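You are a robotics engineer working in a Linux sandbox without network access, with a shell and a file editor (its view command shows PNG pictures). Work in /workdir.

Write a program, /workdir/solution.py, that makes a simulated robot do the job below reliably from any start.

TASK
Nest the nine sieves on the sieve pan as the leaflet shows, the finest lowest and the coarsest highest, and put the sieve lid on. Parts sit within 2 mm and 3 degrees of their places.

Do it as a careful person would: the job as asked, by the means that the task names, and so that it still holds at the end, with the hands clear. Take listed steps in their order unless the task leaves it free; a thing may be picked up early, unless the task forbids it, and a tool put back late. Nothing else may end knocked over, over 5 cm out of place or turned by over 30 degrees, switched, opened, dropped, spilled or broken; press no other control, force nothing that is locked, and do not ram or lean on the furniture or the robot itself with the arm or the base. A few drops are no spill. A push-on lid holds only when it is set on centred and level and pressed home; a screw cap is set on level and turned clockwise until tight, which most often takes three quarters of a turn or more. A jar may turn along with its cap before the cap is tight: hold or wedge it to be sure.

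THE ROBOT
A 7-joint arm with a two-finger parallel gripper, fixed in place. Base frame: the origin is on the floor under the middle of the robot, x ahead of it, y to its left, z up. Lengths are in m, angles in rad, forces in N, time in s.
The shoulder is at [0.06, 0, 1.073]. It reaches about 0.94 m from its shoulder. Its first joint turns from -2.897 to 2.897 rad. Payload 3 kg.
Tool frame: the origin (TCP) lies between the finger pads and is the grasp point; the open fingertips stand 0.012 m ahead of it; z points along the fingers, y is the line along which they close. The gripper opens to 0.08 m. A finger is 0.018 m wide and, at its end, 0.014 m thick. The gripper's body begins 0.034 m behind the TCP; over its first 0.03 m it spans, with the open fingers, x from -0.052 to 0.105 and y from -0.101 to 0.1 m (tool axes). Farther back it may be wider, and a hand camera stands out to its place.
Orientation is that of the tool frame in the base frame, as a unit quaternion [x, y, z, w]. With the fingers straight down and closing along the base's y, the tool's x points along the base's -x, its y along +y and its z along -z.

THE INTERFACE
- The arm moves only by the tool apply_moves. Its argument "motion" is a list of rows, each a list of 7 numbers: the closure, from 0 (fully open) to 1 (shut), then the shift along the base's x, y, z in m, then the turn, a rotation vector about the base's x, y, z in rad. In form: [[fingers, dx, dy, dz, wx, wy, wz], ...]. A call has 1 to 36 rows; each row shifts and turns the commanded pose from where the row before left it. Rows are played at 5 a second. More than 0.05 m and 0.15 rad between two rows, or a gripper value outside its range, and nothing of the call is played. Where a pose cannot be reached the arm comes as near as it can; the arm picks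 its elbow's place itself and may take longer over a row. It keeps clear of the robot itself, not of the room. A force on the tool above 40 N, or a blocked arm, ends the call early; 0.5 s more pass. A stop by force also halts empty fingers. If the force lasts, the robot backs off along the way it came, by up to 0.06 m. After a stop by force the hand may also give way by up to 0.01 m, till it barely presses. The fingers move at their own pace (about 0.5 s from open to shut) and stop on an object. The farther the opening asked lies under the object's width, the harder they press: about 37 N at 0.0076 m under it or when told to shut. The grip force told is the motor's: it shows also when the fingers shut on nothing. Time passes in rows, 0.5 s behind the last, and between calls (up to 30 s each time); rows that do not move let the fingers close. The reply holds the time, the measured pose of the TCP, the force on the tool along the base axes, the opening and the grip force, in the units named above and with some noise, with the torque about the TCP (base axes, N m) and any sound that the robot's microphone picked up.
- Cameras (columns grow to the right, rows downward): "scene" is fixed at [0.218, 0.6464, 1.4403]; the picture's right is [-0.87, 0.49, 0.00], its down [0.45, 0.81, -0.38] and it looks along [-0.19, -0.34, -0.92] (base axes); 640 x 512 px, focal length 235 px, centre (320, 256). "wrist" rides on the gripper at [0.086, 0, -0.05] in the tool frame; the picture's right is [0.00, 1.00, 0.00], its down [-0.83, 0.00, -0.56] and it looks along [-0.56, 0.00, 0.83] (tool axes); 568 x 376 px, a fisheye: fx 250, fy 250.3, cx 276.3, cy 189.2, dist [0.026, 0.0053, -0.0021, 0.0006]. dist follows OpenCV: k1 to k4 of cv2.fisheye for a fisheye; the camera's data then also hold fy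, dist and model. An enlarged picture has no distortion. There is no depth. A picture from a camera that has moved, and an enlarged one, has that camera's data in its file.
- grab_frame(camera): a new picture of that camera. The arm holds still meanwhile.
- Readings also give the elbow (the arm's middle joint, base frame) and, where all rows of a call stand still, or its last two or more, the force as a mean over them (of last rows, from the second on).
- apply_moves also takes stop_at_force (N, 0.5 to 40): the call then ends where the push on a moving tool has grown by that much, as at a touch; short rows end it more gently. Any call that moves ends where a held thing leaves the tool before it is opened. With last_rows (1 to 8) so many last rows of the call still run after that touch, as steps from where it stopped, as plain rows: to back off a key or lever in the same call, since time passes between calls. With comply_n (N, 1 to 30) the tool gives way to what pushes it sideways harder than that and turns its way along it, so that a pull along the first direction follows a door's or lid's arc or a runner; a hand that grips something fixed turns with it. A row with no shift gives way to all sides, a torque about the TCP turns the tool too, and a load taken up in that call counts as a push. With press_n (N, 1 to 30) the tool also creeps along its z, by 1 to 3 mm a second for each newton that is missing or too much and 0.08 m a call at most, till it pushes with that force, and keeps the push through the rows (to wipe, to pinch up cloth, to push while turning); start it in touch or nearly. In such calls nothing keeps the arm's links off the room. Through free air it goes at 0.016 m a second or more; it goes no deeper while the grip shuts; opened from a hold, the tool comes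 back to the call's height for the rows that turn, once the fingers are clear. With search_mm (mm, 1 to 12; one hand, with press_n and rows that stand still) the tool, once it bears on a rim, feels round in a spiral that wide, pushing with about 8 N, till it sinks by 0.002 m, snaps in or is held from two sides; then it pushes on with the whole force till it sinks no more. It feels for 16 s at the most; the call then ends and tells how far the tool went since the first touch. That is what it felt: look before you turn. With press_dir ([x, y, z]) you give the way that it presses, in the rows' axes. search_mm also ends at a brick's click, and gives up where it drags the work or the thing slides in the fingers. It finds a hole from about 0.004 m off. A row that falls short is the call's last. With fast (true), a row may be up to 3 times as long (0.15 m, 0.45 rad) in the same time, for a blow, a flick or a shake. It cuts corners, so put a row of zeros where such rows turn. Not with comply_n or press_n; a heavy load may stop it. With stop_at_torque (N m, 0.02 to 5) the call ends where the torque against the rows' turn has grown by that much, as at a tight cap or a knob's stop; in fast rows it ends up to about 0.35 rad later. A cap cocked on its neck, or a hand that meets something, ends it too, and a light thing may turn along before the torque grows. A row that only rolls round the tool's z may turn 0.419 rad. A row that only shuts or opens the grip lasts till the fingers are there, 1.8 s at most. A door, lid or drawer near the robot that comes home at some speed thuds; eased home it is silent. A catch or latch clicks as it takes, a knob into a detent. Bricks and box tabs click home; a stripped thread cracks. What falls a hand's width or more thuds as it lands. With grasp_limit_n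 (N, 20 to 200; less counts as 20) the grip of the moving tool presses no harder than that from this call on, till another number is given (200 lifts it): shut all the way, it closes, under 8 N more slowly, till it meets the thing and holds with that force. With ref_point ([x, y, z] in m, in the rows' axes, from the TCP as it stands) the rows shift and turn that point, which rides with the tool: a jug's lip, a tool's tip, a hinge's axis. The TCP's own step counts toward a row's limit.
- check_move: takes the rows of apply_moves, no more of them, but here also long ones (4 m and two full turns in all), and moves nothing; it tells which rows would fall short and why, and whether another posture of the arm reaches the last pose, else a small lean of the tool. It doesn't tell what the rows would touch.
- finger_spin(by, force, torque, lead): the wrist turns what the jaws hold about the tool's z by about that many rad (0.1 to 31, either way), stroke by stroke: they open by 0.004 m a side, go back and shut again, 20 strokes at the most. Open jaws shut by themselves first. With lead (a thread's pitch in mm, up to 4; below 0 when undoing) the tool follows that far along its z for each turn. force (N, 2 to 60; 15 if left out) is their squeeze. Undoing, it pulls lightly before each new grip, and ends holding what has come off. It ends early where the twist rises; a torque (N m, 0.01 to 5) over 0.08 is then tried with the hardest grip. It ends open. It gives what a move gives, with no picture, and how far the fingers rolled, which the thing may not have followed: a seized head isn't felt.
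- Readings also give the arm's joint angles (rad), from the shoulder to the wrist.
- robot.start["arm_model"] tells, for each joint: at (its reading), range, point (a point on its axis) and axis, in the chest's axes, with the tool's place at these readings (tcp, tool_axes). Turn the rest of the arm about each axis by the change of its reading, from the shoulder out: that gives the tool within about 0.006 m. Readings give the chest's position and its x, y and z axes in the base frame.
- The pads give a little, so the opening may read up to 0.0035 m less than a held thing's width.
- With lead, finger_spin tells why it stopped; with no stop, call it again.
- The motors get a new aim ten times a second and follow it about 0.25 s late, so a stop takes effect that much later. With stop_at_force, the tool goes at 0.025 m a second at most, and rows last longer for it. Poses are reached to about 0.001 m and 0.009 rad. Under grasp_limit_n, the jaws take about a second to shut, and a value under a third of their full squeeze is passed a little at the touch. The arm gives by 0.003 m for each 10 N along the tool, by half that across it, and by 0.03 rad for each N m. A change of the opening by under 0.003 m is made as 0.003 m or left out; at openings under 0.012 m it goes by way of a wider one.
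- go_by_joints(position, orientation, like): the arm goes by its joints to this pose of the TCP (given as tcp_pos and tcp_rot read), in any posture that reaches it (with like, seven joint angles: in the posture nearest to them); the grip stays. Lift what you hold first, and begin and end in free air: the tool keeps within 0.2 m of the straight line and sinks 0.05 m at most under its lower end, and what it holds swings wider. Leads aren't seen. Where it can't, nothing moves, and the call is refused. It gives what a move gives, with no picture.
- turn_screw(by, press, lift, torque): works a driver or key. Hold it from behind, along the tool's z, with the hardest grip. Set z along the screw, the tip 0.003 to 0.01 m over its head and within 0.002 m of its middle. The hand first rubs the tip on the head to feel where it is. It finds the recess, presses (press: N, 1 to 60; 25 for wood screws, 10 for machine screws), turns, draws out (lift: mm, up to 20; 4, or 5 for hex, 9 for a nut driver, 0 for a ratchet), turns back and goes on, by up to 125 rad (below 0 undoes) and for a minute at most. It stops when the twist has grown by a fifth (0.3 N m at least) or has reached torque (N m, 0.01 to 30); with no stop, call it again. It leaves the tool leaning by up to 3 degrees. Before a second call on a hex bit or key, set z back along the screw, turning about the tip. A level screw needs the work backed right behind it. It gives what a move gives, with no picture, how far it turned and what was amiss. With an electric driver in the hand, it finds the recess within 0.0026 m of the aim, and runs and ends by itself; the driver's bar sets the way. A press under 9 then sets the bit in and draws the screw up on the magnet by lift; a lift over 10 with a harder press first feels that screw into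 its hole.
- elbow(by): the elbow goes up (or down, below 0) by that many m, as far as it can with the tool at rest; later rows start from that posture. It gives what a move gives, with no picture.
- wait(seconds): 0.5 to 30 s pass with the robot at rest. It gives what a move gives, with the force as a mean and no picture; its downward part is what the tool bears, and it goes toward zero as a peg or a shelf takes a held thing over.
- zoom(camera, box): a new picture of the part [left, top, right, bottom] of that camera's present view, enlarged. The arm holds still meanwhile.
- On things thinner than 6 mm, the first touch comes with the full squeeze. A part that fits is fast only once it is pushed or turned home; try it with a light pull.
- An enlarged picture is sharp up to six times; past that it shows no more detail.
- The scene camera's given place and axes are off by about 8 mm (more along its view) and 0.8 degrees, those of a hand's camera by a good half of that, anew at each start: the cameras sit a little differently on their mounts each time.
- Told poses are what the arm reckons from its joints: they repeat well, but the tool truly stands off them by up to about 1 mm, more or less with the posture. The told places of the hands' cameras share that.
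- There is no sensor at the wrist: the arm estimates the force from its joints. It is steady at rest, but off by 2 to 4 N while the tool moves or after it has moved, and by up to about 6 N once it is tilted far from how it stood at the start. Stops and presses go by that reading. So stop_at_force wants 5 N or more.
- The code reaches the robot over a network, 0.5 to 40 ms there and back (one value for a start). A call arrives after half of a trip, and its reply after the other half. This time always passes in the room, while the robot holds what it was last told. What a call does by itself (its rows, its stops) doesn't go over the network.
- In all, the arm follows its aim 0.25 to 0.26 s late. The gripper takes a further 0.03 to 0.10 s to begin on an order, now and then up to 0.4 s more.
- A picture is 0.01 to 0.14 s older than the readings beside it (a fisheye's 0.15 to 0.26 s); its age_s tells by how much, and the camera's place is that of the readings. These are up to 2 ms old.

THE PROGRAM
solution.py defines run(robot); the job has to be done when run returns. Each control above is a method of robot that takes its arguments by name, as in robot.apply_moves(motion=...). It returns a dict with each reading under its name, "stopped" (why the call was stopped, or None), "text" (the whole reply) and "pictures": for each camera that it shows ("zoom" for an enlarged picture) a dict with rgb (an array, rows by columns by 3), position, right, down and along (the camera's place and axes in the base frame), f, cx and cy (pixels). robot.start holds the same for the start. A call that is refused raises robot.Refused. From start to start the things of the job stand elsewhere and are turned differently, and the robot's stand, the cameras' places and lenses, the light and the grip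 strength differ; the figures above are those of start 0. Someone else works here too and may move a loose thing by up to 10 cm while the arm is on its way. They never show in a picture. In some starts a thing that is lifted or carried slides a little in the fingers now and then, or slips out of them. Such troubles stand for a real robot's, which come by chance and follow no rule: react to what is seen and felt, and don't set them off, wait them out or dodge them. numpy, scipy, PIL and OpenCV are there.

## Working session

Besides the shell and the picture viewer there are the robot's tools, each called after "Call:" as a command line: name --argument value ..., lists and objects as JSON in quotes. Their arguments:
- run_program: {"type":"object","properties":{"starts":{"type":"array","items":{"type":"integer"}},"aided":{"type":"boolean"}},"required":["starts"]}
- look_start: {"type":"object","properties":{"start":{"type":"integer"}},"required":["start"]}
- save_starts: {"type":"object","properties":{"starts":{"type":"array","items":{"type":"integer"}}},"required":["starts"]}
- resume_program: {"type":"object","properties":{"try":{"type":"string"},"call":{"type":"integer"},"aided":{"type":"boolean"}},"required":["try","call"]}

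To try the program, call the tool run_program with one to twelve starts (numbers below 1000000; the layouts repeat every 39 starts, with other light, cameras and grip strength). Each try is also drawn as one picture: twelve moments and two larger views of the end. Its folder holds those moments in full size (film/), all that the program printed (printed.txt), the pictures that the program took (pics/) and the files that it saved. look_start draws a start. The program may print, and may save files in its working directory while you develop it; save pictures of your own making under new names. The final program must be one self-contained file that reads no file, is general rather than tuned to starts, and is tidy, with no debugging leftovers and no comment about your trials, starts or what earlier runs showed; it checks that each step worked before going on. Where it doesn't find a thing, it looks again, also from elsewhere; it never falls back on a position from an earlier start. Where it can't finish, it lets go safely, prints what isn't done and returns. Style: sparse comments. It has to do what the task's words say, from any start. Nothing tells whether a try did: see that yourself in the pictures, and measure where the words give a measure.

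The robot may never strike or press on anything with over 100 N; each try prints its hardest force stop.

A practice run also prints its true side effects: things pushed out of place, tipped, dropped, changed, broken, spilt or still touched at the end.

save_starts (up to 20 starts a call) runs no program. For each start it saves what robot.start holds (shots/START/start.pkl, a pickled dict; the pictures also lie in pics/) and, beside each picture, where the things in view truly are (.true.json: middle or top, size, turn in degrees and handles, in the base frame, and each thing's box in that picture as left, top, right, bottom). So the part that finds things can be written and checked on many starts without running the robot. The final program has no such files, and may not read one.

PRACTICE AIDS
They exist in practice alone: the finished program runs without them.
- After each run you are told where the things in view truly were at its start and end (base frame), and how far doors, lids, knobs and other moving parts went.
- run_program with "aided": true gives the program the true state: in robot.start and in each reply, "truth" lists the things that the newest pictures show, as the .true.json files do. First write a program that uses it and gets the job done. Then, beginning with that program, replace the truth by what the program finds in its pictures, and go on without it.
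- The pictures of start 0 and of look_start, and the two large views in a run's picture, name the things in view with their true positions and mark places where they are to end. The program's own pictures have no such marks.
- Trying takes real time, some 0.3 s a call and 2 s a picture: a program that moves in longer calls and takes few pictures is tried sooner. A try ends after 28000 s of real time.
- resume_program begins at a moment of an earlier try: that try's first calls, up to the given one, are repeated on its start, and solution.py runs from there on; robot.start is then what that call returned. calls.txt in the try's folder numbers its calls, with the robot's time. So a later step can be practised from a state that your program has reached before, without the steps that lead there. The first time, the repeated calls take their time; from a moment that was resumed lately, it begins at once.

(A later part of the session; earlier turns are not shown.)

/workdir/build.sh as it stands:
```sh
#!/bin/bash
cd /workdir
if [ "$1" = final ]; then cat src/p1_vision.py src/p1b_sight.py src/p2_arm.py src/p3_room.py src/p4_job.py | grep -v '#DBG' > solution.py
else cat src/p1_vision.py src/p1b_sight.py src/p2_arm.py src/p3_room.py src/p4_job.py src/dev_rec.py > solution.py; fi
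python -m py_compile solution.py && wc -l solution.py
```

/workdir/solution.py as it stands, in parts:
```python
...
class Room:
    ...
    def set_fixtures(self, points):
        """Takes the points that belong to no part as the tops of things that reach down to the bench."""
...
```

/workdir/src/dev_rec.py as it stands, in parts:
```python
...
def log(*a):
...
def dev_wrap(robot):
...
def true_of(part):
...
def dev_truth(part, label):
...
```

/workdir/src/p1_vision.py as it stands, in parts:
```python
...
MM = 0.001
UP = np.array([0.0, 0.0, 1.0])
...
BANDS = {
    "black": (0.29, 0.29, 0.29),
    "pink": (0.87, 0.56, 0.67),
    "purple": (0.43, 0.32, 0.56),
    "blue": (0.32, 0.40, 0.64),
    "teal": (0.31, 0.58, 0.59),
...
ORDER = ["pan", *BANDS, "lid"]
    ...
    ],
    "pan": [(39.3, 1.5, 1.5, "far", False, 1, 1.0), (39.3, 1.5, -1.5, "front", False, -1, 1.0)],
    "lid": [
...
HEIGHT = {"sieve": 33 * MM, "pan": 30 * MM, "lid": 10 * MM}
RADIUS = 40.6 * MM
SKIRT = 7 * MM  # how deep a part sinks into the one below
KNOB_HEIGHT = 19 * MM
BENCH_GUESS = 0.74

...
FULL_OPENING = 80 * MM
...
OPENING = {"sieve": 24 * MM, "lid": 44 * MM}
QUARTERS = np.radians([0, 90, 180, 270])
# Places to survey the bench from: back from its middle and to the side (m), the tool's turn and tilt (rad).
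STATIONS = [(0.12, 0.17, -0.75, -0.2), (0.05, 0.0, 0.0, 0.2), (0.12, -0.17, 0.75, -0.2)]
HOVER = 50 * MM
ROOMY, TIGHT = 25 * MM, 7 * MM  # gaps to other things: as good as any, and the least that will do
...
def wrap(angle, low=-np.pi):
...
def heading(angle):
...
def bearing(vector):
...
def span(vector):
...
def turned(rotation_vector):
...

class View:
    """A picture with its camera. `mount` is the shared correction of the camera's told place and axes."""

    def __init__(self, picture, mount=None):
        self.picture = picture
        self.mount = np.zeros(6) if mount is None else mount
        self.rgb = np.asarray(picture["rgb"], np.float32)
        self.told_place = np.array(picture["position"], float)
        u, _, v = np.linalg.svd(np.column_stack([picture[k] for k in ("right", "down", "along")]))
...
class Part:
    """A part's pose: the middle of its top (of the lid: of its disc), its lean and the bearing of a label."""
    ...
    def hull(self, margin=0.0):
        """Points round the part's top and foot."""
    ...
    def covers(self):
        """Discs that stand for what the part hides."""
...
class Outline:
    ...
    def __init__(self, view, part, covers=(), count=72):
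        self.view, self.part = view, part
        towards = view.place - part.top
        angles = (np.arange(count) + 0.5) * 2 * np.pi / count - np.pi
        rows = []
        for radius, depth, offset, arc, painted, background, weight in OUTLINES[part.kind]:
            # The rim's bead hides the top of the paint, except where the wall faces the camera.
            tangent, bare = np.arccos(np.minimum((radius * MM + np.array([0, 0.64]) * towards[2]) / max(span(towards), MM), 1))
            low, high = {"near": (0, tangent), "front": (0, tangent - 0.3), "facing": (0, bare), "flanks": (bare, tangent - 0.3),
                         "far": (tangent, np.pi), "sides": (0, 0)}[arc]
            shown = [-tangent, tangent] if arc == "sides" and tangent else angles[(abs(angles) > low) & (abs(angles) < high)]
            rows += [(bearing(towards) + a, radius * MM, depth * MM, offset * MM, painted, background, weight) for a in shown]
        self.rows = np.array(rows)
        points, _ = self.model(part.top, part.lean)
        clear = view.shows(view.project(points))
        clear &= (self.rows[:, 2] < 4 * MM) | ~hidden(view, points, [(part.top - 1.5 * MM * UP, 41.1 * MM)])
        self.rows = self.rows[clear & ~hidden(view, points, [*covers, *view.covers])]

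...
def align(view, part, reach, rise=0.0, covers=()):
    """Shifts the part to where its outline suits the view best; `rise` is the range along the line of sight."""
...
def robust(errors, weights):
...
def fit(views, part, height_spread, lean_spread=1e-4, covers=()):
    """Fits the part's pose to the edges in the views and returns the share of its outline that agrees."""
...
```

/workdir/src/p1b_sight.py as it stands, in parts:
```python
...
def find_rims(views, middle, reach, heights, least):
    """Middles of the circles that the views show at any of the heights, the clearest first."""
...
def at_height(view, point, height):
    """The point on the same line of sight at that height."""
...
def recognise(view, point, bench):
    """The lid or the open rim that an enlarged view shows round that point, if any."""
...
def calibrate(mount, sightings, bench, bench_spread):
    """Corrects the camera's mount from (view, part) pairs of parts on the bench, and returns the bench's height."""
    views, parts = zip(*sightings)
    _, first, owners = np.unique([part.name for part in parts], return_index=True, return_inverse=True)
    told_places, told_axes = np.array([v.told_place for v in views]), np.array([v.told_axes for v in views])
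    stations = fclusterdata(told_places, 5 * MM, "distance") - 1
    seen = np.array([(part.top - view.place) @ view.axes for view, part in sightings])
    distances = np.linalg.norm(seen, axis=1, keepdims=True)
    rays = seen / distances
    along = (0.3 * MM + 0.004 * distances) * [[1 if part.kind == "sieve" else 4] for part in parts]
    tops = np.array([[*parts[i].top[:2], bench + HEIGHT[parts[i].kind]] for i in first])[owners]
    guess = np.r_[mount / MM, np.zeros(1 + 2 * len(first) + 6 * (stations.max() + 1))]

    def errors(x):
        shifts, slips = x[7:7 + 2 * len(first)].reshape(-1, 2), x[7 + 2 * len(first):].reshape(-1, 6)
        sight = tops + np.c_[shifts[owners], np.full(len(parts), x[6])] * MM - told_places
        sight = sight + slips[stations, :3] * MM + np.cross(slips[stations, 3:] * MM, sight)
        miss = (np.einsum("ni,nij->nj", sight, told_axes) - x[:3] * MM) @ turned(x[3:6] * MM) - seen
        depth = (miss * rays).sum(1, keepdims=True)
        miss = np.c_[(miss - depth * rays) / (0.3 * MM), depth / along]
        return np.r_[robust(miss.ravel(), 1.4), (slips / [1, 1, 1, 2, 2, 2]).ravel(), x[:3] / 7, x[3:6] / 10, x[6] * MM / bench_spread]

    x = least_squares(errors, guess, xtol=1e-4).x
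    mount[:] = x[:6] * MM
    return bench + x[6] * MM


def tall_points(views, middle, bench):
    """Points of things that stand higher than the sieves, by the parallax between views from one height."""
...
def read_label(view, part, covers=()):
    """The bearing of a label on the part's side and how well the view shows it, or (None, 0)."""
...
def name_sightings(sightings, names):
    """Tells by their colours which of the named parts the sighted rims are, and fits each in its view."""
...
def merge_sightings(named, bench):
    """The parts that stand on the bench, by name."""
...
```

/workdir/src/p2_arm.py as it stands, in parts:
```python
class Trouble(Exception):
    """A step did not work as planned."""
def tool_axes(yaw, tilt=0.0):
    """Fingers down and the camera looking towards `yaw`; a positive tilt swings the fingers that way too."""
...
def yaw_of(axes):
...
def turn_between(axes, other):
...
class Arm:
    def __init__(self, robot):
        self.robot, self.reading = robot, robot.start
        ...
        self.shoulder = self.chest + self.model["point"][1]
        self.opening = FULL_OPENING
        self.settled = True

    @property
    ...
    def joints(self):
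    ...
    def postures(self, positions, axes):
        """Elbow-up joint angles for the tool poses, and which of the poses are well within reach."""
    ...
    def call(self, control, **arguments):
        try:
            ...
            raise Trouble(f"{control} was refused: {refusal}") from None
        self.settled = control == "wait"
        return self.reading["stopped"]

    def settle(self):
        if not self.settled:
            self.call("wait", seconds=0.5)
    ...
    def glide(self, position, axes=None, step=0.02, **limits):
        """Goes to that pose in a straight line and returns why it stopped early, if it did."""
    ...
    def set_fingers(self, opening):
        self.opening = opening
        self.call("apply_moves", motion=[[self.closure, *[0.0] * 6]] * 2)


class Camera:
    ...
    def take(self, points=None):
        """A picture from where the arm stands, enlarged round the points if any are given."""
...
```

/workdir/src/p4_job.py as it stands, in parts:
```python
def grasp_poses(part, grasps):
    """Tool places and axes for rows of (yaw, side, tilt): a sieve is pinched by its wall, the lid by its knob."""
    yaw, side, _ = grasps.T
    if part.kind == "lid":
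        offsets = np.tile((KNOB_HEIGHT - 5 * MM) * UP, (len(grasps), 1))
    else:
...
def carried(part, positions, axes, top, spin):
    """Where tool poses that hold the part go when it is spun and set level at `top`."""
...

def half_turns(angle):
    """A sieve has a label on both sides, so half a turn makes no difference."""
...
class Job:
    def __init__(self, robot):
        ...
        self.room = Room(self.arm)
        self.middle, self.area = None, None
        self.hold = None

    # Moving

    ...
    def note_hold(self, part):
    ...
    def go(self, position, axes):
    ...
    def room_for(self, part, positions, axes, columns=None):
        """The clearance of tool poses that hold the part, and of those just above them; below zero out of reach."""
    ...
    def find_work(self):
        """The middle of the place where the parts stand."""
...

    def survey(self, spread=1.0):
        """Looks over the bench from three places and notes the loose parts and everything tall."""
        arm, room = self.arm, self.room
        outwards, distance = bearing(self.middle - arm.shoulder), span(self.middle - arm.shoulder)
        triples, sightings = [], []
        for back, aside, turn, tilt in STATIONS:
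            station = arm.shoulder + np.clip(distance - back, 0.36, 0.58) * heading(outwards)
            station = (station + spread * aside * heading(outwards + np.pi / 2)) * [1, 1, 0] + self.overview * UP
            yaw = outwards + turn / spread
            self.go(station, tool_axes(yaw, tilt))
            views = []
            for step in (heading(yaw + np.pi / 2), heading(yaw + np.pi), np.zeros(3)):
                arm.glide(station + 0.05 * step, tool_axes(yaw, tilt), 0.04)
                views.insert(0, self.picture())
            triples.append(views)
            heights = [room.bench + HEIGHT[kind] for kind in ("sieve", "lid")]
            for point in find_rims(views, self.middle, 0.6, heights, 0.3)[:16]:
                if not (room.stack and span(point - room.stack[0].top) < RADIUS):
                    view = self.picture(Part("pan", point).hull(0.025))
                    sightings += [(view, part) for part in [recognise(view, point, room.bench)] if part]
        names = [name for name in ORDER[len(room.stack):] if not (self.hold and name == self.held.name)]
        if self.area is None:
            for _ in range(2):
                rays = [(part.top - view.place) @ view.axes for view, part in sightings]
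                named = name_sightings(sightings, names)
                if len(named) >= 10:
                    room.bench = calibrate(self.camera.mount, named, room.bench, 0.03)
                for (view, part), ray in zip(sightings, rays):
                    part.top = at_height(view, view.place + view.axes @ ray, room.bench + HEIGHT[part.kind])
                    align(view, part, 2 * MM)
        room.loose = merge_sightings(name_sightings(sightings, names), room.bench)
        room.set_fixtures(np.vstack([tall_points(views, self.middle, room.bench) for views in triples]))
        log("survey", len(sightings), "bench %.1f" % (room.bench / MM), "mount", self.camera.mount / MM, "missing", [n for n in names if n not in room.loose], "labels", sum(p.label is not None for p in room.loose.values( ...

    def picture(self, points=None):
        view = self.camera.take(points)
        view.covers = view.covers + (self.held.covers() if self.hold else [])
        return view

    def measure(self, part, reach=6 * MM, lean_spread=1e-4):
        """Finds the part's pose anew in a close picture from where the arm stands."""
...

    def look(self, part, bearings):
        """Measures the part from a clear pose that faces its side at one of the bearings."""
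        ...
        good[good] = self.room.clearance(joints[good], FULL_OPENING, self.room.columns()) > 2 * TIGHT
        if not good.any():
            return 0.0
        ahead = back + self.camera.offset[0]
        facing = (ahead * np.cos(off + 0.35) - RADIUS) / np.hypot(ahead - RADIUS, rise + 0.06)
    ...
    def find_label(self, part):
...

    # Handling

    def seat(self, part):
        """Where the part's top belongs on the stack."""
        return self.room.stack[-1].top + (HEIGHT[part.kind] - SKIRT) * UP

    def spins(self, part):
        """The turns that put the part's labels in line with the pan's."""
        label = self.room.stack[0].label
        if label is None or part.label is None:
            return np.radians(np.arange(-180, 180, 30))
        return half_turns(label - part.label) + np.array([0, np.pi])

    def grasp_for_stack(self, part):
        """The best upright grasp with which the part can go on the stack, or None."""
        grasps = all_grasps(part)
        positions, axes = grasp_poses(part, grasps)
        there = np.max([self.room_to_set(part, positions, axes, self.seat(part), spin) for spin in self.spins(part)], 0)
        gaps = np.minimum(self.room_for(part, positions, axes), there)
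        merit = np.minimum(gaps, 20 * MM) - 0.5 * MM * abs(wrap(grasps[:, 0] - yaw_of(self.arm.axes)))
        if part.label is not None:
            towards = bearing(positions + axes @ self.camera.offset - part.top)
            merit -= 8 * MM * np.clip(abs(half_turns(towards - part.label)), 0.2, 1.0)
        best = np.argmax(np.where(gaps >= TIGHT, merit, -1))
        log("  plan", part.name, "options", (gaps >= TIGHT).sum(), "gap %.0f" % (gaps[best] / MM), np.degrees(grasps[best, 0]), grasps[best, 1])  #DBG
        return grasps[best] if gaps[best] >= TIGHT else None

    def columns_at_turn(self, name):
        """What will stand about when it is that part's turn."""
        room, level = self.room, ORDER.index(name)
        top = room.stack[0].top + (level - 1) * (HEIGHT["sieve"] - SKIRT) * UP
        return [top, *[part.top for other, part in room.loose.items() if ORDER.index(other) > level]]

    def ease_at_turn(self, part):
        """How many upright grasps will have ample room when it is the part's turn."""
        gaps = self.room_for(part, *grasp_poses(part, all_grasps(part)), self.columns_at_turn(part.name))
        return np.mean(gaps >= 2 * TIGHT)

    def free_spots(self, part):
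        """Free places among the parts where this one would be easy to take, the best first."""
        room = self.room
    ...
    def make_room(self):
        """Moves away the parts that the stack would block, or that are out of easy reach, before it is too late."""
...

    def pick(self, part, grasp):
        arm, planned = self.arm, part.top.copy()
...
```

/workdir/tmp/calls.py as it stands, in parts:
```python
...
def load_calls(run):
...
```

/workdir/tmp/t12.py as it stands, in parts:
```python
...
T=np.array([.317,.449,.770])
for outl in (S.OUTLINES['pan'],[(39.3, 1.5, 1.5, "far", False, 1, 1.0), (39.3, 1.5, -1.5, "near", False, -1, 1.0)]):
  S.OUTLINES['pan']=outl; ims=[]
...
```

View /workdir/tmp/a.png

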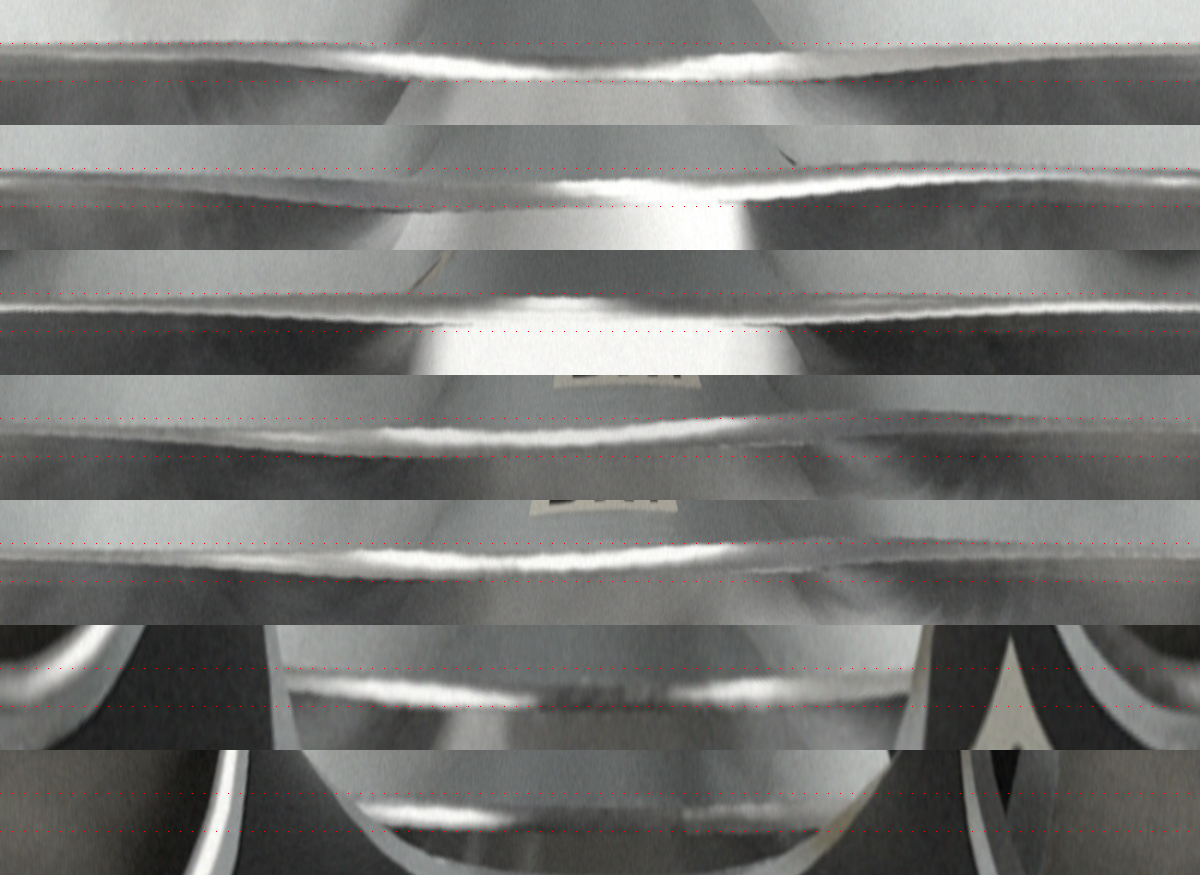

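```bash
cd /workdir/tmp && cat > t14.py <<'E'
from calls import *
from scipy.spatial.transform import Rotation as R
np.set_printoptions(precision=2,suppress=True,linewidth=170)
for run in ('015_start15',):
    c=load_calls(run); prev=c[0][2]; cmd=None
    for i,(n,kw,r) in enumerate(c):
        if 'tcp_pos' not in r or n in('zoom','grab_frame'): continue
        if n=='go_by_joints': cmd=np.array(kw['position'])*1e3; q=R.from_quat(kw['orientation'])
        if n=='apply_moves' and cmd is not None:
            m=np.array(kw['motion']).sum(0); cmd=cmd+m[1:4]*1e3; q=R.from_rotvec(m[4:])*q
            if r['stopped']: cmd=None
        if cmd is not None and 130<i<290 and n!='wait' or (cmd is not None and 130<i<290 and 0):
            nxt=c[i+1][2] if c[i+1][0]=='wait' else r
            print(i,n[:5],'ask',m[1:4]*1e3 if n=='apply_moves' else '','got',(np.array(nxt['tcp_pos'])-prev['tcp_pos'])*1e3 if n=='apply_moves' else '','meas-cmd',np.array(r['tcp_pos'])*1e3-cmd,np.array(nxt['tcp_pos'])*1e3-cmd,(R.from_quat(nxt['tcp_rot'])*q.inv()).as_rotvec()*57.3)
        prev=r
E
python t14.py | cut -c1-170
```

```text
131 apply ask [ 0.  0. 10.] got [-0.1 -0.8  9.9] meas-cmd [-0.35 -0.8  -0.3 ] [-0.35 -0.8  -0.3 ] [ 0.1   0.12 -0.06]
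132 apply ask [ 0.23  0.69 40.61] got [ 0.9  1.  40.5] meas-cmd [ 0.02 -0.68 -0.41] [ 0.32 -0.48 -0.41] [0.11 0.01 0.15]
135 go_by ask  got  meas-cmd [ 0.22 -0.44  0.4 ] [ 0.32 -0.44  0.2 ] [ 0.08  0.07 -0.05]
138 apply ask [  0.93   1.2  -24.05] got [  1.   1. -24.] meas-cmd [ 0.29 -0.44  0.34] [ 0.39 -0.64  0.24] [ 0.26 -0.05  0.04]
141 apply ask [-0.67  0.98  0.14] got [-1.   0.8 -0.4] meas-cmd [ 0.06 -0.72 -0.4 ] [ 0.06 -0.82 -0.3 ] [-0.15  0.23  0.05]
144 apply ask [ 0.34 -0.23  0.68] got [0.8 0.  0.9] meas-cmd [ 0.42 -0.69  0.02] [ 0.52 -0.59 -0.08] [-0.13  0.02 -0.23]
153 go_by ask  got  meas-cmd [-0.05 -0.44  0.22] [ 0.15 -0.44  0.32] [-0.16  0.01  0.04]
156 go_by ask  got  meas-cmd [-0.35  0.23 -0.02] [ 0.45 -0.07  0.08] [ 0.18  0.15 -0.14]
159 apply ask [ -0.1    0.49 -12.69] got [  0.2   0.2 -12.5] meas-cmd [ 0.75 -0.37  0.27] [ 0.75 -0.37  0.27] [-0.15  0.17 -0.28]
160 apply ask [ -0.3    0.29 -37.69] got [ -0.5   0.3 -38.5] meas-cmd [ 0.55 -0.36 -0.85] [ 0.55 -0.36 -0.55] [-0.09 -0.07  0.07]
163 apply ask [0. 0. 0.] got [0.1 0.  0.1] meas-cmd [ 0.65 -0.36 -0.45] [ 0.65 -0.36 -0.45] [-0.17 -0.15  0.07]
166 apply ask [ 0.  0. 10.] got [-0.4 -0.7 10. ] meas-cmd [ 0.25 -1.06 -0.45] [ 0.25 -1.06 -0.45] [-0.16  0.02 -0.07]
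167 apply ask [ 0.5   0.69 40.71] got [ 0.5  0.8 40.7] meas-cmd [ 0.15 -1.05 -0.26] [ 0.25 -0.95 -0.46] [-0.15  0.18 -0.21]
170 go_by ask  got  meas-cmd [ 0.28 -1.11  0.08] [ 0.28 -1.11  0.08] [-0.06  0.25 -0.07]
171 go_by ask  got  meas-cmd [ 0.17 -0.45  0.72] [ 0.37 -0.65  0.22] [ 0.17 -0.03 -0.16]
174 apply ask [ -1.93   0.56 -22.95] got [ -1.6   0.7 -22.7] meas-cmd [ 0.8  -0.4   0.47] [ 0.7  -0.5   0.47] [ 0.02 -0.18  0.18]
177 apply ask [-0.46  0.01 -0.34] got [-0.9 -0.1 -0.6] meas-cmd [ 0.26 -0.62  0.51] [ 0.26 -0.62  0.21] [0.1  0.15 0.13]
180 apply ask [0.52 0.46 0.01] got [ 0.8  0.  -0.2] meas-cmd [ 0.54 -0.98 -0.  ] [ 0.54 -1.08 -0.  ] [0.23 0.22 0.19]
183 apply ask [  0.     0.   -13.72] got [ -0.2   0.6 -12.6] meas-cmd [ 0.34 -0.48  1.12] [ 0.34 -0.48  1.12] [ 0.1  -0.12  0.19]
184 apply ask [0. 0. 0.] got [ 0.   0.2 -1.3] meas-cmd [ 0.34 -0.28 -0.18] [ 0.34 -0.28 -0.18] [ 0.1  -0.12  0.03]
185 apply ask [ 0.  0. 50.] got [ 0.2 -0.3 50.6] meas-cmd [ 0.54 -0.58  0.42] [ 0.54 -0.58  0.42] [ 0.1  -0.12  0.03]
186 apply ask [0. 0. 0.] got [-0.2  0.1 -0.8] meas-cmd [ 0.34 -0.48 -0.38] [ 0.34 -0.48 -0.38] [ 0.1  -0.12  0.03]
189 go_by ask  got  meas-cmd [ 0.33 -1.23 -0.18] [ 0.33 -1.23 -0.18] [-0.06  0.1  -0.1 ]
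190 go_by ask  got  meas-cmd [ 0.73 -0.03  0.42] [ 0.43 -0.23  0.42] [-0.04 -0.16  0.1 ]
193 apply ask [  0.4    1.27 -12.58] got [  0.3   0.5 -13.3] meas-cmd [ 0.34 -1.   -0.3 ] [ 0.34 -1.   -0.3 ] [-0.11  0.2   0.2 ]
194 apply ask [  0.1    0.77 -36.78] got [  0.    1.6 -36.5] meas-cmd [ 0.24 -0.17 -0.21] [ 0.24 -0.17 -0.01] [-0.06  0.1   0.3 ]
197 apply ask [0. 0. 0.] got [ 0.  -0.5  0.4] meas-cmd [ 0.24 -0.67  0.39] [ 0.24 -0.67  0.39] [-0.02  0.26 -0.05]
200 apply ask [ 0.  0. 10.] got [0.4 0.8 9.2] meas-cmd [ 0.64  0.13 -0.41] [ 0.64  0.13 -0.41] [-0.   -0.    0.05]
201 apply ask [-0.3  -1.13 40.12] got [-0.2 -1.6 39.9] meas-cmd [ 0.74 -0.55 -0.63] [ 0.74 -0.35 -0.63] [ 0.01 -0.26  0.15]
204 go_by ask  got  meas-cmd [ 0.16 -0.44  0.36] [ 0.16 -0.44  0.36] [-0.04 -0.16 -0.01]
205 go_by ask  got  meas-cmd [-0.31 -0.7   0.18] [ 0.19 -0.6  -0.12] [0.17 0.08 0.31]
208 apply ask [  0.65  -0.37 -22.34] got [  0.3  -0.2 -21.8] meas-cmd [ 0.14 -0.33  0.41] [-0.16 -0.43  0.41] [ 0.06  0.07 -0.16]
211 apply ask [ 0.6  -0.47 -0.32] got [ 1.1 -0.7 -0.1] meas-cmd [ 0.45 -0.76  0.64] [ 0.35 -0.66  0.64] [ 0.05  0.11 -0.07]
214 apply ask [-0.53  0.6  -0.32] got [-0.1  1.  -0.3] meas-cmd [ 0.68 -0.16  0.55] [ 0.78 -0.26  0.65] [-0.03  0.1  -0.16]
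223 go_by ask  got  meas-cmd [-0.13 -0.37  0.32] [ 0.07 -0.57  0.42] [-0.11  0.01  0.24]
226 apply ask [  1.44   0.74 -12.84] got [  1.6   0.6 -13.3] meas-cmd [ 0.22 -0.71 -0.04] [ 0.22 -0.71 -0.04] [-0.23  0.02  0.03]
227 apply ask [ -0.16   0.14 -37.04] got [  0.    0.  -36.8] meas-cmd [ 0.38 -0.65  0.2 ] [ 0.38 -0.85  0.2 ] [-0.34  0.03 -0.18]
230 apply ask [0. 0. 0.] got [-0.2  0.2  0.5] meas-cmd [ 0.18 -0.65  0.7 ] [ 0.18 -0.65  0.7 ] [-0.   -0.   -0.07]
233 apply ask [ 0.  0. 10.] got [ 0.  -0.7  9.6] meas-cmd [ 0.18 -1.35  0.3 ] [ 0.18 -1.35  0.3 ] [-0.   -0.   -0.16]
234 apply ask [ 0.04  0.64 39.66] got [ 0.1  1.9 39.1] meas-cmd [ 0.23 -0.09 -0.46] [ 0.23 -0.09 -0.26] [-0.   -0.   -0.26]
237 go_by ask  got  meas-cmd [-0.2  -0.02 -0.27] [-0.1   0.18 -0.17] [ 0.01  0.06 -0.11]
240 apply ask [  0.32   0.21 -24.06] got [  0.3   0.3 -23.8] meas-cmd [-0.11  0.17 -0.21] [-0.11  0.27  0.09] [-0.06 -0.14 -0.32]
249 go_by ask  got  meas-cmd [-0.12  0.13 -0.38] [-0.12  0.13 -0.38] [-0.06  0.1  -0.22]
250 go_by ask  got  meas-cmd [-0.02  0.23 -0.38] [-0.12  0.13 -0.18] [-0.03  0.25 -0.22]
253 go_by ask  got  meas-cmd [-0.02 -0.09  0.31] [-0.22  0.21  0.11] [-0.15  0.18 -0.3 ]
256 apply ask [ -0.26  -0.   -12.35] got [ -0.1  -0.3 -12.5] meas-cmd [-0.07 -0.09 -0.04] [-0.07 -0.09 -0.04] [ 0.09  0.07 -0.12]
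257 apply ask [ -0.16   0.3  -37.35] got [ -0.4   0.4 -37. ] meas-cmd [-0.31  0.12  0.21] [-0.31  0.02  0.31] [ 0.32 -0.03  0.07]
260 apply ask [0. 0. 0.] got [ 0.3 -0.1  0. ] meas-cmd [-0.01 -0.08  0.31] [-0.01 -0.08  0.31] [-0.03 -0.32  0.07]
263 apply ask [ 0.  0. 10.] got [-0.2 -0.1 10. ] meas-cmd [-0.21 -0.18  0.31] [-0.21 -0.18  0.31] [ 0.16 -0.01  0.25]
264 apply ask [ 0.14  0.1  39.65] got [ 0.6  0.3 39.3] meas-cmd [ 0.25 -0.18  0.27] [ 0.25  0.02 -0.03] [ 0.1   0.24 -0.05]
267 go_by ask  got  meas-cmd [-0.35 -0.11  0.24] [-0.35 -0.11  0.24] [-0.06  0.25 -0.  ]
268 go_by ask  got  meas-cmd [ 0.58  0.92 -0.12] [ 0.08  0.72 -0.02] [-0.08  0.06  0.08]
271 apply ask [ -0.9   -0.05 -23.95] got [ -1.6  -0.2 -24. ] meas-cmd [-0.62  0.78 -0.17] [-0.62  0.58 -0.07] [ 0.12 -0.21 -0.06]
274 apply ask [ 0.52 -0.35  0.25] got [ 1.3 -0.7  0.2] meas-cmd [ 0.26  0.13 -0.12] [ 0.16  0.23 -0.12] [-0.25  0.09  0.15]
277 apply ask [-0.58  0.61  0.19] got [-1.2  0.5  0.6] meas-cmd [-0.66  0.22  0.4 ] [-0.46  0.12  0.3 ] [-0.   -0.04 -0.04]
280 apply ask [ 0.62 -0.18 -0.31] got [ 1.1  0.3 -0.7] meas-cmd [-0.08  0.59 -0.19] [ 0.02  0.59 -0.09] [ 0.1  -0.03 -0.01]
289 go_by ask  got  meas-cmd [0.03 0.8  0.42] [0.03 0.8  0.42] [ 0.   -0.   -0.16]
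```

```bash
cd /workdir && cp -r src src_v1 && python - <<'E'
p='src/p4_job.py'; s=open(p).read()

s=s.replace("offsets = np.tile((KNOB_HEIGHT - 5 * MM) * UP, (len(grasps), 1))","offsets = np.tile((KNOB_HEIGHT - 2 * MM) * UP, (len(grasps), 1))")
s=s.replace('''def half_turns(angle):''','''def limited(vector, length):
    return vector * min(1.0, length / max(np.linalg.norm(vector), 1e-9))


def half_turns(angle):''')
s=s.replace('''        self.middle, self.area = None, None
        self.hold = None
''','''        self.middle, self.area = None, None
        self.hold, self.origin = None, None
        self.sightings, self.calibrated = [], False
''')

a=s.index("    def survey(self"); b=s.index("    def look(self")
s=s[:a]+'''    def survey(self, spread=1.0):
        """Looks over the bench from three places and notes the stack, the loose parts and everything tall."""
        arm, room = self.arm, self.room
        outwards, distance = bearing(self.middle - arm.shoulder), span(self.middle - arm.shoulder)
        triples, sightings = [], []
        for back, aside, turn, tilt in STATIONS:
            station = arm.shoulder + np.clip(distance - back, 0.36, 0.58) * heading(outwards)
            station = (station + spread * aside * heading(outwards + np.pi / 2)) * [1, 1, 0] + self.overview * UP
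            yaw = outwards + turn / spread
            self.go(station, tool_axes(yaw, tilt))
            views = []
            for step in (heading(yaw + np.pi / 2), heading(yaw + np.pi), np.zeros(3)):
                arm.glide(station + 0.05 * step, tool_axes(yaw, tilt), 0.04)
                views.insert(0, self.picture())
            triples.append(views)
            heights = [room.bench + HEIGHT[kind] for kind in ("sieve", "lid")]
            for point in find_rims(views, self.middle, 0.6, heights, 0.3)[:16]:
                if not (room.stack and span(point - room.stack[0].top) < RADIUS):
                    view = self.picture(Part("pan", point).hull(0.025))
                    sightings += [(view, part) for part in [recognise(view, point, room.bench)] if part]
        names = ORDER[len(room.stack):]
        for _ in range(0 if self.calibrated else 2):
            rays = [(part.top - view.place) @ view.axes for view, part in sightings]
            named = name_sightings(sightings, names)
            if len(named) >= 10:
                room.bench = calibrate(self.camera.mount, named, room.bench, 0.03)
            for (view, part), ray in zip(sightings, rays):
                part.top = at_height(view, view.place + view.axes @ ray, room.bench + HEIGHT[part.kind])
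                align(view, part, 2 * MM)
        self.sightings = name_sightings(sightings, names)
        room.loose = merge_sightings(self.sightings, room.bench)
        room.set_fixtures(np.vstack([tall_points(views, self.middle, room.bench) for views in triples]))
        if self.area is None and len(room.loose) > 5:
            self.area = Delaunay([part.top[:2] for part in room.loose.values()])
        log("survey", len(sightings), "bench %.1f" % (room.bench / MM), "mount", self.camera.mount / MM, "missing", [n for n in names if n not in room.loose], "labels", sum(p.label is not None for p in room.loose.values()))  #DBG

    def find(self, name):
        if name not in self.room.loose:
            raise Trouble(f"{title(name)} is not to be seen")
        return self.room.loose[name]

    def picture(self, points=None):
        view = self.camera.take(points)
        view.covers = view.covers + (self.held.covers() if self.hold else [])
        return view

    def measure(self, part, reach=7 * MM):
        """Finds the part's pose anew in a close picture from where the arm stands."""
        view = self.picture(part.hull(reach + 4 * MM))
        found = copy.deepcopy(part)
        align(view, found, reach, 3 * MM if part.kind != "pan" or not self.calibrated else 0.0)
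        support = fit([view], found, *((0.5 * MM, 1e-4) if part.kind == "pan" and self.calibrated else (3 * MM, 1e-4 if part.kind == "pan" else 0.05)))
        label, quality = read_label(view, found) if part.kind != "lid" else (None, 0)
        log("  measure", part.name, "sup %.2f" % support, "moved", (found.top - part.top) / MM, "lean", np.degrees(found.lean), "label", label is not None and "%.1f q %.2f" % (np.degrees(label), quality), dev_truth(found, label))  #DBG
        if support < 0.5:
            raise Trouble(f"{title(part.name)} is not where it was")
        part.top, part.lean = found.top, found.lean * (span(found.lean) > 0.03)
        if label is not None and (part.label is None or quality > 0.15):
            part.label = label
        return view, found

'''+s[b:]

s=s.replace('''        if not good.any():
            return 0.0
''','''        if not good.any():
            return None
''')

a=s.index("    # Handling"); b=s.index("    def spins(self")
s=s[:a]+'''    def feel_bench(self, pan):
        """The bench's height, by a light touch on the pan's floor."""
        arm, axes = self.arm, self.axes_over(pan)
        floor = pan.top - (HEIGHT["pan"] - TOUCH_HEIGHT) * UP
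        self.go(floor + (HOVER + 10 * MM) * UP, axes)
        self.measure(pan)
        floor[:2] = pan.top[:2]
        arm.set_fingers(0.0)
        arm.glide(floor + 12 * MM * UP, axes, 5 * MM, stop_at_force=8)
        touched = arm.glide(floor - 12 * MM * UP, axes, 1 * MM, stop_at_force=6)
        arm.settle()
        height = arm.position[2]
        log("  touch", touched and True, "%.1f" % (height / MM), arm.reading["contact_force"])  #DBG
        arm.glide(floor + (HOVER + 10 * MM) * UP, axes)
        arm.set_fingers(FULL_OPENING)
        if not touched or height > floor[2] + 11 * MM:
            raise Trouble("the pan's floor is not where it seemed")
        return height - TOUCH_HEIGHT

    def axes_over(self, part):
        """The roomiest way for the tool to stand over the middle of the part."""
        yaws = yaw_of(self.arm.axes) + np.radians(sorted(range(-180, 180, 15), key=abs))
        axes = np.array([tool_axes(yaw) for yaw in yaws])
        gaps = self.room_for(part, np.tile(part.top, (len(axes), 1)), axes)
        if gaps.max() < TIGHT / 2:
            raise Trouble(f"there is no room over {title(part.name)}")
        return axes[np.minimum(gaps, 2 * TIGHT).argmax()]

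    def calibrate(self):
        """Ties the camera to the fingers: feels the bench, and looks at one sieve from all round."""
        room = self.room
        bench = self.feel_bench(self.find("pan"))
        sieves = [part for part in room.loose.values() if part.kind == "sieve" and part.name != "black"]
        sieve = min(sieves, key=lambda part: abs(span(part.top - self.arm.shoulder) - 0.52) + span(part.top - self.middle) / 2)
        close = [self.look(sieve, [yaw_of(self.arm.axes) // 1 * 0 + bearing(self.arm.shoulder - sieve.top) + turn]) for turn in (-2.0, 0.0, 2.0)]
        calibrate(self.camera.mount, self.sightings + [sighting for sighting in close if sighting], bench, 0.3 * MM)
        for part in room.loose.values():
            part.top[2] = bench + HEIGHT[part.kind]
        room.bench, self.calibrated = bench, True
        log("calibrated bench %.1f" % (bench / MM), "mount", self.camera.mount / MM)  #DBG

    def begin_stack(self):
        pan = self.find("pan")
        self.find_label(pan)
        self.look(pan, [bearing(self.arm.shoulder - pan.top) if pan.label is None else pan.label])
        self.room.stack.append(self.room.loose.pop("pan"))

    # Planning

    def seat(self, part):
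        """Where the part's top belongs on the stack: the play in each joint is used to keep over the pan."""
        pan, below = self.room.stack[0], self.room.stack[-1]
        return below.top + (HEIGHT[part.kind] - SKIRT) * UP + limited((pan.top - below.top) * [1, 1, 0], PLAY)

'''+s[b:]
s=s.replace("yaw_of(self.arm.axes) // 1 * 0 + ","")

a=s.index("    def pick(self")
s=s[:a]+'''    # Handling

    def pick(self, part, grasp):
        arm, planned = self.arm, part.top.copy()
        (position,), (axes,) = grasp_poses(part, grasp[None])
        self.go(position + HOVER * part.axes[:, 2], axes)
        self.measure(part)
        (position,), (axes,) = grasp_poses(part, grasp[None])
        if span(part.top - planned) > 4 * MM and self.room_for(part, position[None], axes[None])[0] < TIGHT / 2:
            raise Trouble(f"there is no room to take {title(part.name)}")
        arm.opening, above = OPENING[part.kind], part.axes[:, 2]
        arm.glide(position + 0.75 * HOVER * above, axes)
        if arm.glide(position, axes, 4 * MM, stop_at_force=8) and (arm.position - position) @ above > 2.5 * MM:
            raise Trouble(f"the fingers met something at {title(part.name)}")
        self.camera.take(part.hull(3 * MM))  #DBG
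        arm.grip()
        log("  grip", arm.reading["gripper_width"], arm.reading["gripper_force"], "miss", (arm.position - position) / MM)  #DBG
        self.note_hold(self.room.loose.pop(part.name))
        self.origin = part.top
        arm.glide(arm.position + 10 * MM * above, axes, 4 * MM)
        arm.glide(position + HOVER * above, axes)
        self.check_hold()

    def check_hold(self, *others):
        """Finds how the part lies in the fingers, in a picture that shows the other parts too."""
        part = self.held
        view = self.camera.take(np.vstack([part.hull(4 * MM), *[other.hull(6 * MM) for other in others]]))
        support = locate(view, part, 4 * MM, 0.35)
        label, quality = read_label(view, part) if part.kind == "sieve" else (None, 0)
        log("  held sup %.2f" % support, "in tool", (part.top - self.arm.position) @ self.arm.axes / MM, "lean", part.axes[:, 2] @ self.arm.axes[:, :2] * 57.3, "label change", label is not None and part.label is not None and "%.1f q %.2f" % (np.degrees(half_turns(label - part.label)), quality), dev_truth(part, label))  #DBG
        if support < 0.5:
            raise Trouble(f"{title(part.name)} does not lie in the fingers as it should")
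        if label is not None and (part.label is None or quality > 0.12):
            part.label = label
        self.note_hold(part)
        return view

    def carry(self, top, spins, gap):
        """Carries the held part over that place, with the roomiest of the spins."""
        arm, held = self.arm, self.held
        poses = [carried(held, arm.position[None], arm.axes[None], top, spin) for spin in spins]
        positions, axes = (np.concatenate(x) for x in zip(*poses))
        gaps = self.room_for(Part(held.name, top), positions, axes)
        roll = abs(arm.postures(positions, axes)[0][:, 6] - arm.joints[6])
        best = np.argmax(np.minimum(gaps, 20 * MM) - 1 * MM * roll)
        if gaps[best] < TIGHT / 2:
            raise Trouble(f"there is no room to set {title(held.name)} down")
        self.go(positions[best] + gap * UP, axes[best])

    def release(self):
        part, self.hold = self.held, None
        self.arm.set_fingers(OPENING[part.kind])
        self.room.loose[part.name] = part
        self.arm.glide(self.arm.position + HOVER * UP)
        self.arm.set_fingers(FULL_OPENING)
        return part

    def put_down(self, spot):
        arm = self.arm
        self.carry(spot, QUARTERS, HOVER)
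        self.check_hold()
        position, axes = carried(self.held, arm.position, arm.axes, spot, 0.0)
        arm.glide(position + 0.8 * HOVER * UP, axes)
        arm.glide(position + 6 * MM * UP, axes, 4 * MM, stop_at_force=6)
        if arm.position[2] > position[2] + 9 * MM:
            raise Trouble("the free spot is taken")
        arm.glide(position - 5 * MM * UP, axes, 1.5 * MM, stop_at_force=5)
        log("  put down", (arm.position - position) / MM, arm.reading["contact_force"])  #DBG
        self.measure(self.release())

    def measure_stack(self, view, covers, reach):
        """Finds the stack anew by its top part, which the covers partly hide."""
        stack = self.room.stack
        found = copy.deepcopy(stack[-1])
        align(view, found, reach, 0.0, covers)
        support = fit([view], found, 0.3 * MM if found.kind == "pan" else 1 * MM, covers=covers)
        shift = found.top - stack[-1].top
        log("  stack sup %.2f" % support, shift / MM, dev_truth(found, None))  #DBG
        if support < 0.45:
            raise Trouble("the stack is not where it was")
        for part in stack:
            part.top = part.top + shift

    def centre(self):
        """Brings the held part level and true over the stack, measuring the one against the other."""
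        arm, below = self.arm, self.room.stack[-1]
        for attempt in range(6):
            view = self.check_hold(below)
            held = self.held
            self.measure_stack(view, held.covers(), 1.5 * MM if attempt else 5 * MM)
            spin = min(wrap(self.spins(held)), key=abs)
            miss = self.seat(held) - held.top
            log("  miss", miss / MM, "lean", np.degrees(held.lean), "spin %.1f" % np.degrees(spin))  #DBG
            position, axes = carried(held, arm.position, arm.axes, self.seat(held) + (SKIRT + 4 * MM) * UP, spin)
            near = attempt and span(miss) < 0.9 * MM and span(held.lean) < 0.015 and abs(spin) < 0.025
            # The arm overshoots very short steps, so the last is halved.
            share = 0.5 if near else 1.0
            axes = turned(share * turn_between(arm.axes, axes)) @ arm.axes
            arm.glide(arm.position + share * (position - arm.position), axes, 0.01)
            if near:
                return
        raise Trouble(f"{title(held.name)} cannot be brought over the stack")

    def nest(self):
        arm = self.arm
        self.carry(self.seat(self.held), self.spins(self.held), SKIRT + 28 * MM)
        for _ in range(3):
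            self.centre()
            start, seat = arm.position, self.seat(self.held)
            arm.glide(start + (seat[2] - self.held.top[2] - 3 * MM) * UP, None, 1 * MM, stop_at_force=9)
            log("  lowered", (self.held.top - seat) / MM, bool(arm.reading["stopped"]), arm.reading["contact_force"], arm.reading["torque"])  #DBG
            if self.held.top[2] < seat[2] + 2.5 * MM:
                return self.release()
            arm.glide(start, None, 3 * MM)
        raise Trouble(f"{title(self.held.name)} does not go in")

    def press(self, part):
        """Presses the part home with a fingertip on either side of its rim."""
        arm, axes = self.arm, self.axes_over(part)
        touch = part.top + FINGERTIP * UP
        self.go(touch + 0.7 * HOVER * UP, axes)
        arm.opening = RIM_OPENING
        arm.glide(touch + 8 * MM * UP, axes, 0.01)
        arm.glide(touch - 12 * MM * UP, axes, 1 * MM, stop_at_force=PRESS[part.kind])
        log("  pressed", (arm.position - touch) / MM, bool(arm.reading["stopped"]), arm.reading["contact_force"])  #DBG
        arm.glide(touch + 0.7 * HOVER * UP, axes, 0.01)
        arm.set_fingers(FULL_OPENING)

    def inspect(self, part):
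        """How the part sits on the stack: its offset from the part below, its excess height and its label's turn."""
        stack = self.room.stack
        view = self.picture(np.r_[part.hull(8 * MM), stack[-1].hull(6 * MM)])
        support = locate(view, part, 4 * MM, 0.35)
        if support < 0.5:
            raise Trouble(f"{title(part.name)} is not on the stack")
        if len(stack) > 1:
            self.measure_stack(view, part.covers(), 2 * MM)
        label, quality = read_label(view, part) if part.kind == "sieve" else (None, 0)
        if quality > 0.15:
            part.label = label
        offset = part.top - stack[-1].top - (HEIGHT[part.kind] - SKIRT) * UP
        turn = min(abs(wrap(self.spins(part)))) if part.label is not None else 0.0
        log("  INSPECT sup %.2f" % support, "offset", offset / MM, "drift", (part.top - stack[0].top)[:2] / MM, "lean", np.degrees(part.lean), "turn %.1f q %.2f" % (np.degrees(turn), quality), dev_truth(part, label))  #DBG
        return offset, turn

    def seat_home(self, part):
        """Checks the part that was set on the stack, presses it home if need be, and tells whether it sits right."""
        stack = self.room.stack
        for presses in range(3):
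            offset, turn = self.inspect(part)
            if turn > np.radians(2.3) or span(part.lean) > 0.08 or offset[2] > 4.5 * MM or span(offset) > 4 * MM:
                return False
            slack = 1 + 0.4 * presses
            if offset[2] < 0.6 * MM * slack and span(part.lean) < 0.008 * slack and (presses or part.kind != "lid"):
                break
            if presses == 2:
                return False
            self.press(part)
        # The pan is hidden by now; it has gone along with whatever exceeds the play.
        offset[2] = 0
        for lower in stack:
            lower.top = lower.top + offset - limited(offset, PLAY)
        part.lean = np.zeros(2)
        stack.append(self.room.loose.pop(part.name))
        return True

    def add(self, name):
        """Takes the next part and nests it."""
        room = self.room
        self.make_room()
        for _ in range(4):
            part = self.find(name)
            if part.kind == "sieve" and room.stack[0].label is not None:
                self.find_label(part)
            grasp = self.grasp_for_stack(part)
            if grasp is not None:
                self.pick(part, grasp)
                if self.seat_home(self.nest()):
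                    return
            elif not self.shift(part):
                raise Trouble(f"{title(name)} cannot be reached")
        raise Trouble(f"{title(name)} does not sit right")

    def put_back(self):
        """Sets the held part on the bench, at the free spot nearest to where it came from."""
        spots = [spot for spot, _ in self.free_spots(self.held)]
        self.put_down(min(spots, key=lambda spot: span(spot - self.origin)))

    def back_off(self):
        arm, room = self.arm, self.room
        if not arm.gripping:
            self.hold = None
            if arm.opening == 0:
                arm.set_fingers(OPENING["sieve"])
        arm.glide(arm.position + HOVER * UP)
        if not self.hold:
            arm.set_fingers(FULL_OPENING)
        if len(room.stack) == 1 and not self.hold:
            room.loose["pan"] = room.stack.pop()

    def do(self):
        arm, room = self.arm, self.room
        arm.glide(arm.position * [1, 1, 0] + self.overview * UP, step=0.04)
        self.middle = self.find_work()
        setbacks, in_doubt = [], True
        while len(room.stack) < len(ORDER):
            log("STEP", ORDER[len(room.stack)], "t", arm.reading["time_s"], "call", arm.robot.count)  #DBG
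            try:
                if self.hold:
                    self.put_back()
                elif in_doubt:
                    self.survey(SPREADS[max(setbacks.count(len(room.stack)) - 1, 0) % len(SPREADS)])
                    in_doubt = False
                elif not self.calibrated:
                    self.calibrate()
                elif not room.stack:
                    self.begin_stack()
                else:
                    self.add(ORDER[len(room.stack)])
            except Trouble as trouble:
                log("TROUBLE", trouble, "call", arm.robot.count, "at", arm.position)  #DBG
                setbacks.append(len(room.stack))
                if setbacks.count(len(room.stack)) > 5:
                    raise trouble
                self.back_off()
                in_doubt = True
        arm.glide(arm.position + HOVER * UP)
        dev_verdict(self)  #DBG


def run(robot):
    robot = dev_wrap(robot)  #DBG
    try:
        Job(robot).do()
    except Trouble as trouble:
        print("Not done:", trouble)
'''
open(p,'w').write(s)

p='src/p2_arm.py'; s=open(p).read()
s=s.replace('''        self.opening = FULL_OPENING
        self.settled = True
''','''        self.opening = FULL_OPENING
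        self.settled, self.gripping = True, False
''')
s=s.replace('''        self.settled = control == "wait"
''','''        self.settled = control == "wait"
        if self.gripping and self.reading["gripper_width"] < 0.8 * MM:
            self.gripping = False
            raise Trouble("the fingers have lost the part")
''')
s=s.replace('''        self.opening = opening
        self.call("apply_moves", motion=[[self.closure, *[0.0] * 6]] * 2)
''','''        self.opening, self.gripping = opening, False
        self.call("apply_moves", motion=[[self.closure, *[0.0] * 6]] * 2)

    def grip(self):
        self.set_fingers(0.0)
        if self.reading["gripper_width"] < 0.8 * MM:
            raise Trouble("the fingers shut on nothing")
        self.gripping = True
''')
open(p,'w').write(s)

p='src/p1_vision.py'; s=open(p).read()
s=s.replace('''KNOB_HEIGHT = 19 * MM
''','''PLAY = 0.6 * MM  # how far off centre it can sit there
KNOB_HEIGHT = 19 * MM
''')
s=s.replace('''QUARTERS =''','''RIM_OPENING = 64.5 * MM  # puts both fingertips over a rim
FINGERTIP = 12.5 * MM  # ahead of the tool point at that opening
TOUCH_HEIGHT = 15.9 * MM  # of the tool point over the bench when the shut fingers rest in the pan
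PRESS = {"sieve": 14.0, "lid": 26.0}
QUARTERS =''')
s=s.replace('''HOVER = 50''','''SPREADS = (1.0, 1.5, 0.7)
HOVER = 50''')
s=s.replace('''class View:''','''def title(name):
    return f"the {name} sieve" if name in BANDS else f"the {name}"


class View:''')
s=s.replace('(39.3, 1.5, -1.5, "front", False, -1, 1.0)','(39.3, 1.5, -1.5, "near", False, -1, 1.0)').replace(''' "front": (0, tangent - 0.3),''','')
s+='''

def locate(view, part, reach, tip=0.0):
    """Fits the part's pose near where it is thought to be, else tipped by up to `tip`; returns the fit's support."""
    best, least = (0.0, part), 0.75
    for reach, size, ways in [(reach, 0.0, 1), *[(reach + 8 * MM, size, 8) for size in np.arange(0.1, tip, 0.12)]]:
        trials = [copy.deepcopy(part) for _ in range(ways)]
        for trial, way in zip(trials, np.linspace(0, 2 * np.pi, ways, endpoint=False)):
            trial.lean = part.lean + size * heading(way)[:2]
        trial = max(trials, key=lambda trial: align(view, trial, reach, reach * 0.7))
        for _ in range(2 if size else 1):
            support = fit([view], trial, 3 * MM, 0.05)
        best = max(best, (support, trial), key=lambda entry: entry[0])
        if best[0] > least:
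            break
    part.top, part.lean = best[1].top, best[1].lean
    return best[0]
'''
open(p,'w').write(s)

p='src/p1b_sight.py'; s=open(p).read()
s=s.replace('''    along = (0.3''','''    close = (distances[:, 0] < 0.25) & [part.kind == "sieve" for part in parts]
    uprights = np.array([part.axes[:, 2] @ view.axes for view, part in sightings])[close]
    along = (0.3''')
s=s.replace('''        return np.r_[robust(miss.ravel(), 1.4), (slips''','''        leans = np.einsum("nij,nj->ni", told_axes[close], uprights @ turned(x[3:6] * MM).T)[:, :2] / 0.002
        return np.r_[robust(np.r_[miss.ravel(), leans.ravel()], 1.4), (slips''')
open(p,'w').write(s)

p='src/dev_rec.py'; s=open(p).read()
s+='''

def dev_verdict(job):
    T = [true_of(p) for p in job.room.stack]
    if all(T):
        c = np.array([t["centre"] for t in T]) * 1000
        log("VERDICT xy", (c[1:, :2] - c[0, :2]).round().astype(int).tolist(), "dz", [round(t["foot_top_z"][0] * 1000) - 737 - 26 * k for k, t in enumerate(T) if k], "tilt", [t["tilt"] for t in T], "yaw", [round(np.degrees(half_turns(np.radians(t["yaw"] - T[0]["yaw"])))) for t in T[1:-1]])
    log("OWN xy", [((p.top - job.room.stack[0].top)[:2] / MM).round(1).tolist() for p in job.room.stack[1:]])
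'''
open(p,'w').write(s)
E
./build.sh; grep -n "def locate" -A3 solution.py | head
```

```text
1442 solution.py
323:def locate(view, part, reach, tip=0.0):
324-    """Fits the part's pose near where it is thought to be, else tipped by up to `tip`; returns the fit's support."""
325-    best, least = (0.0, part), 0.75
326-    for reach, size, ways in [(reach, 0.0, 1), *[(reach + 8 * MM, size, 8) for size in np.arange(0.1, tip, 0.12)]]:
```

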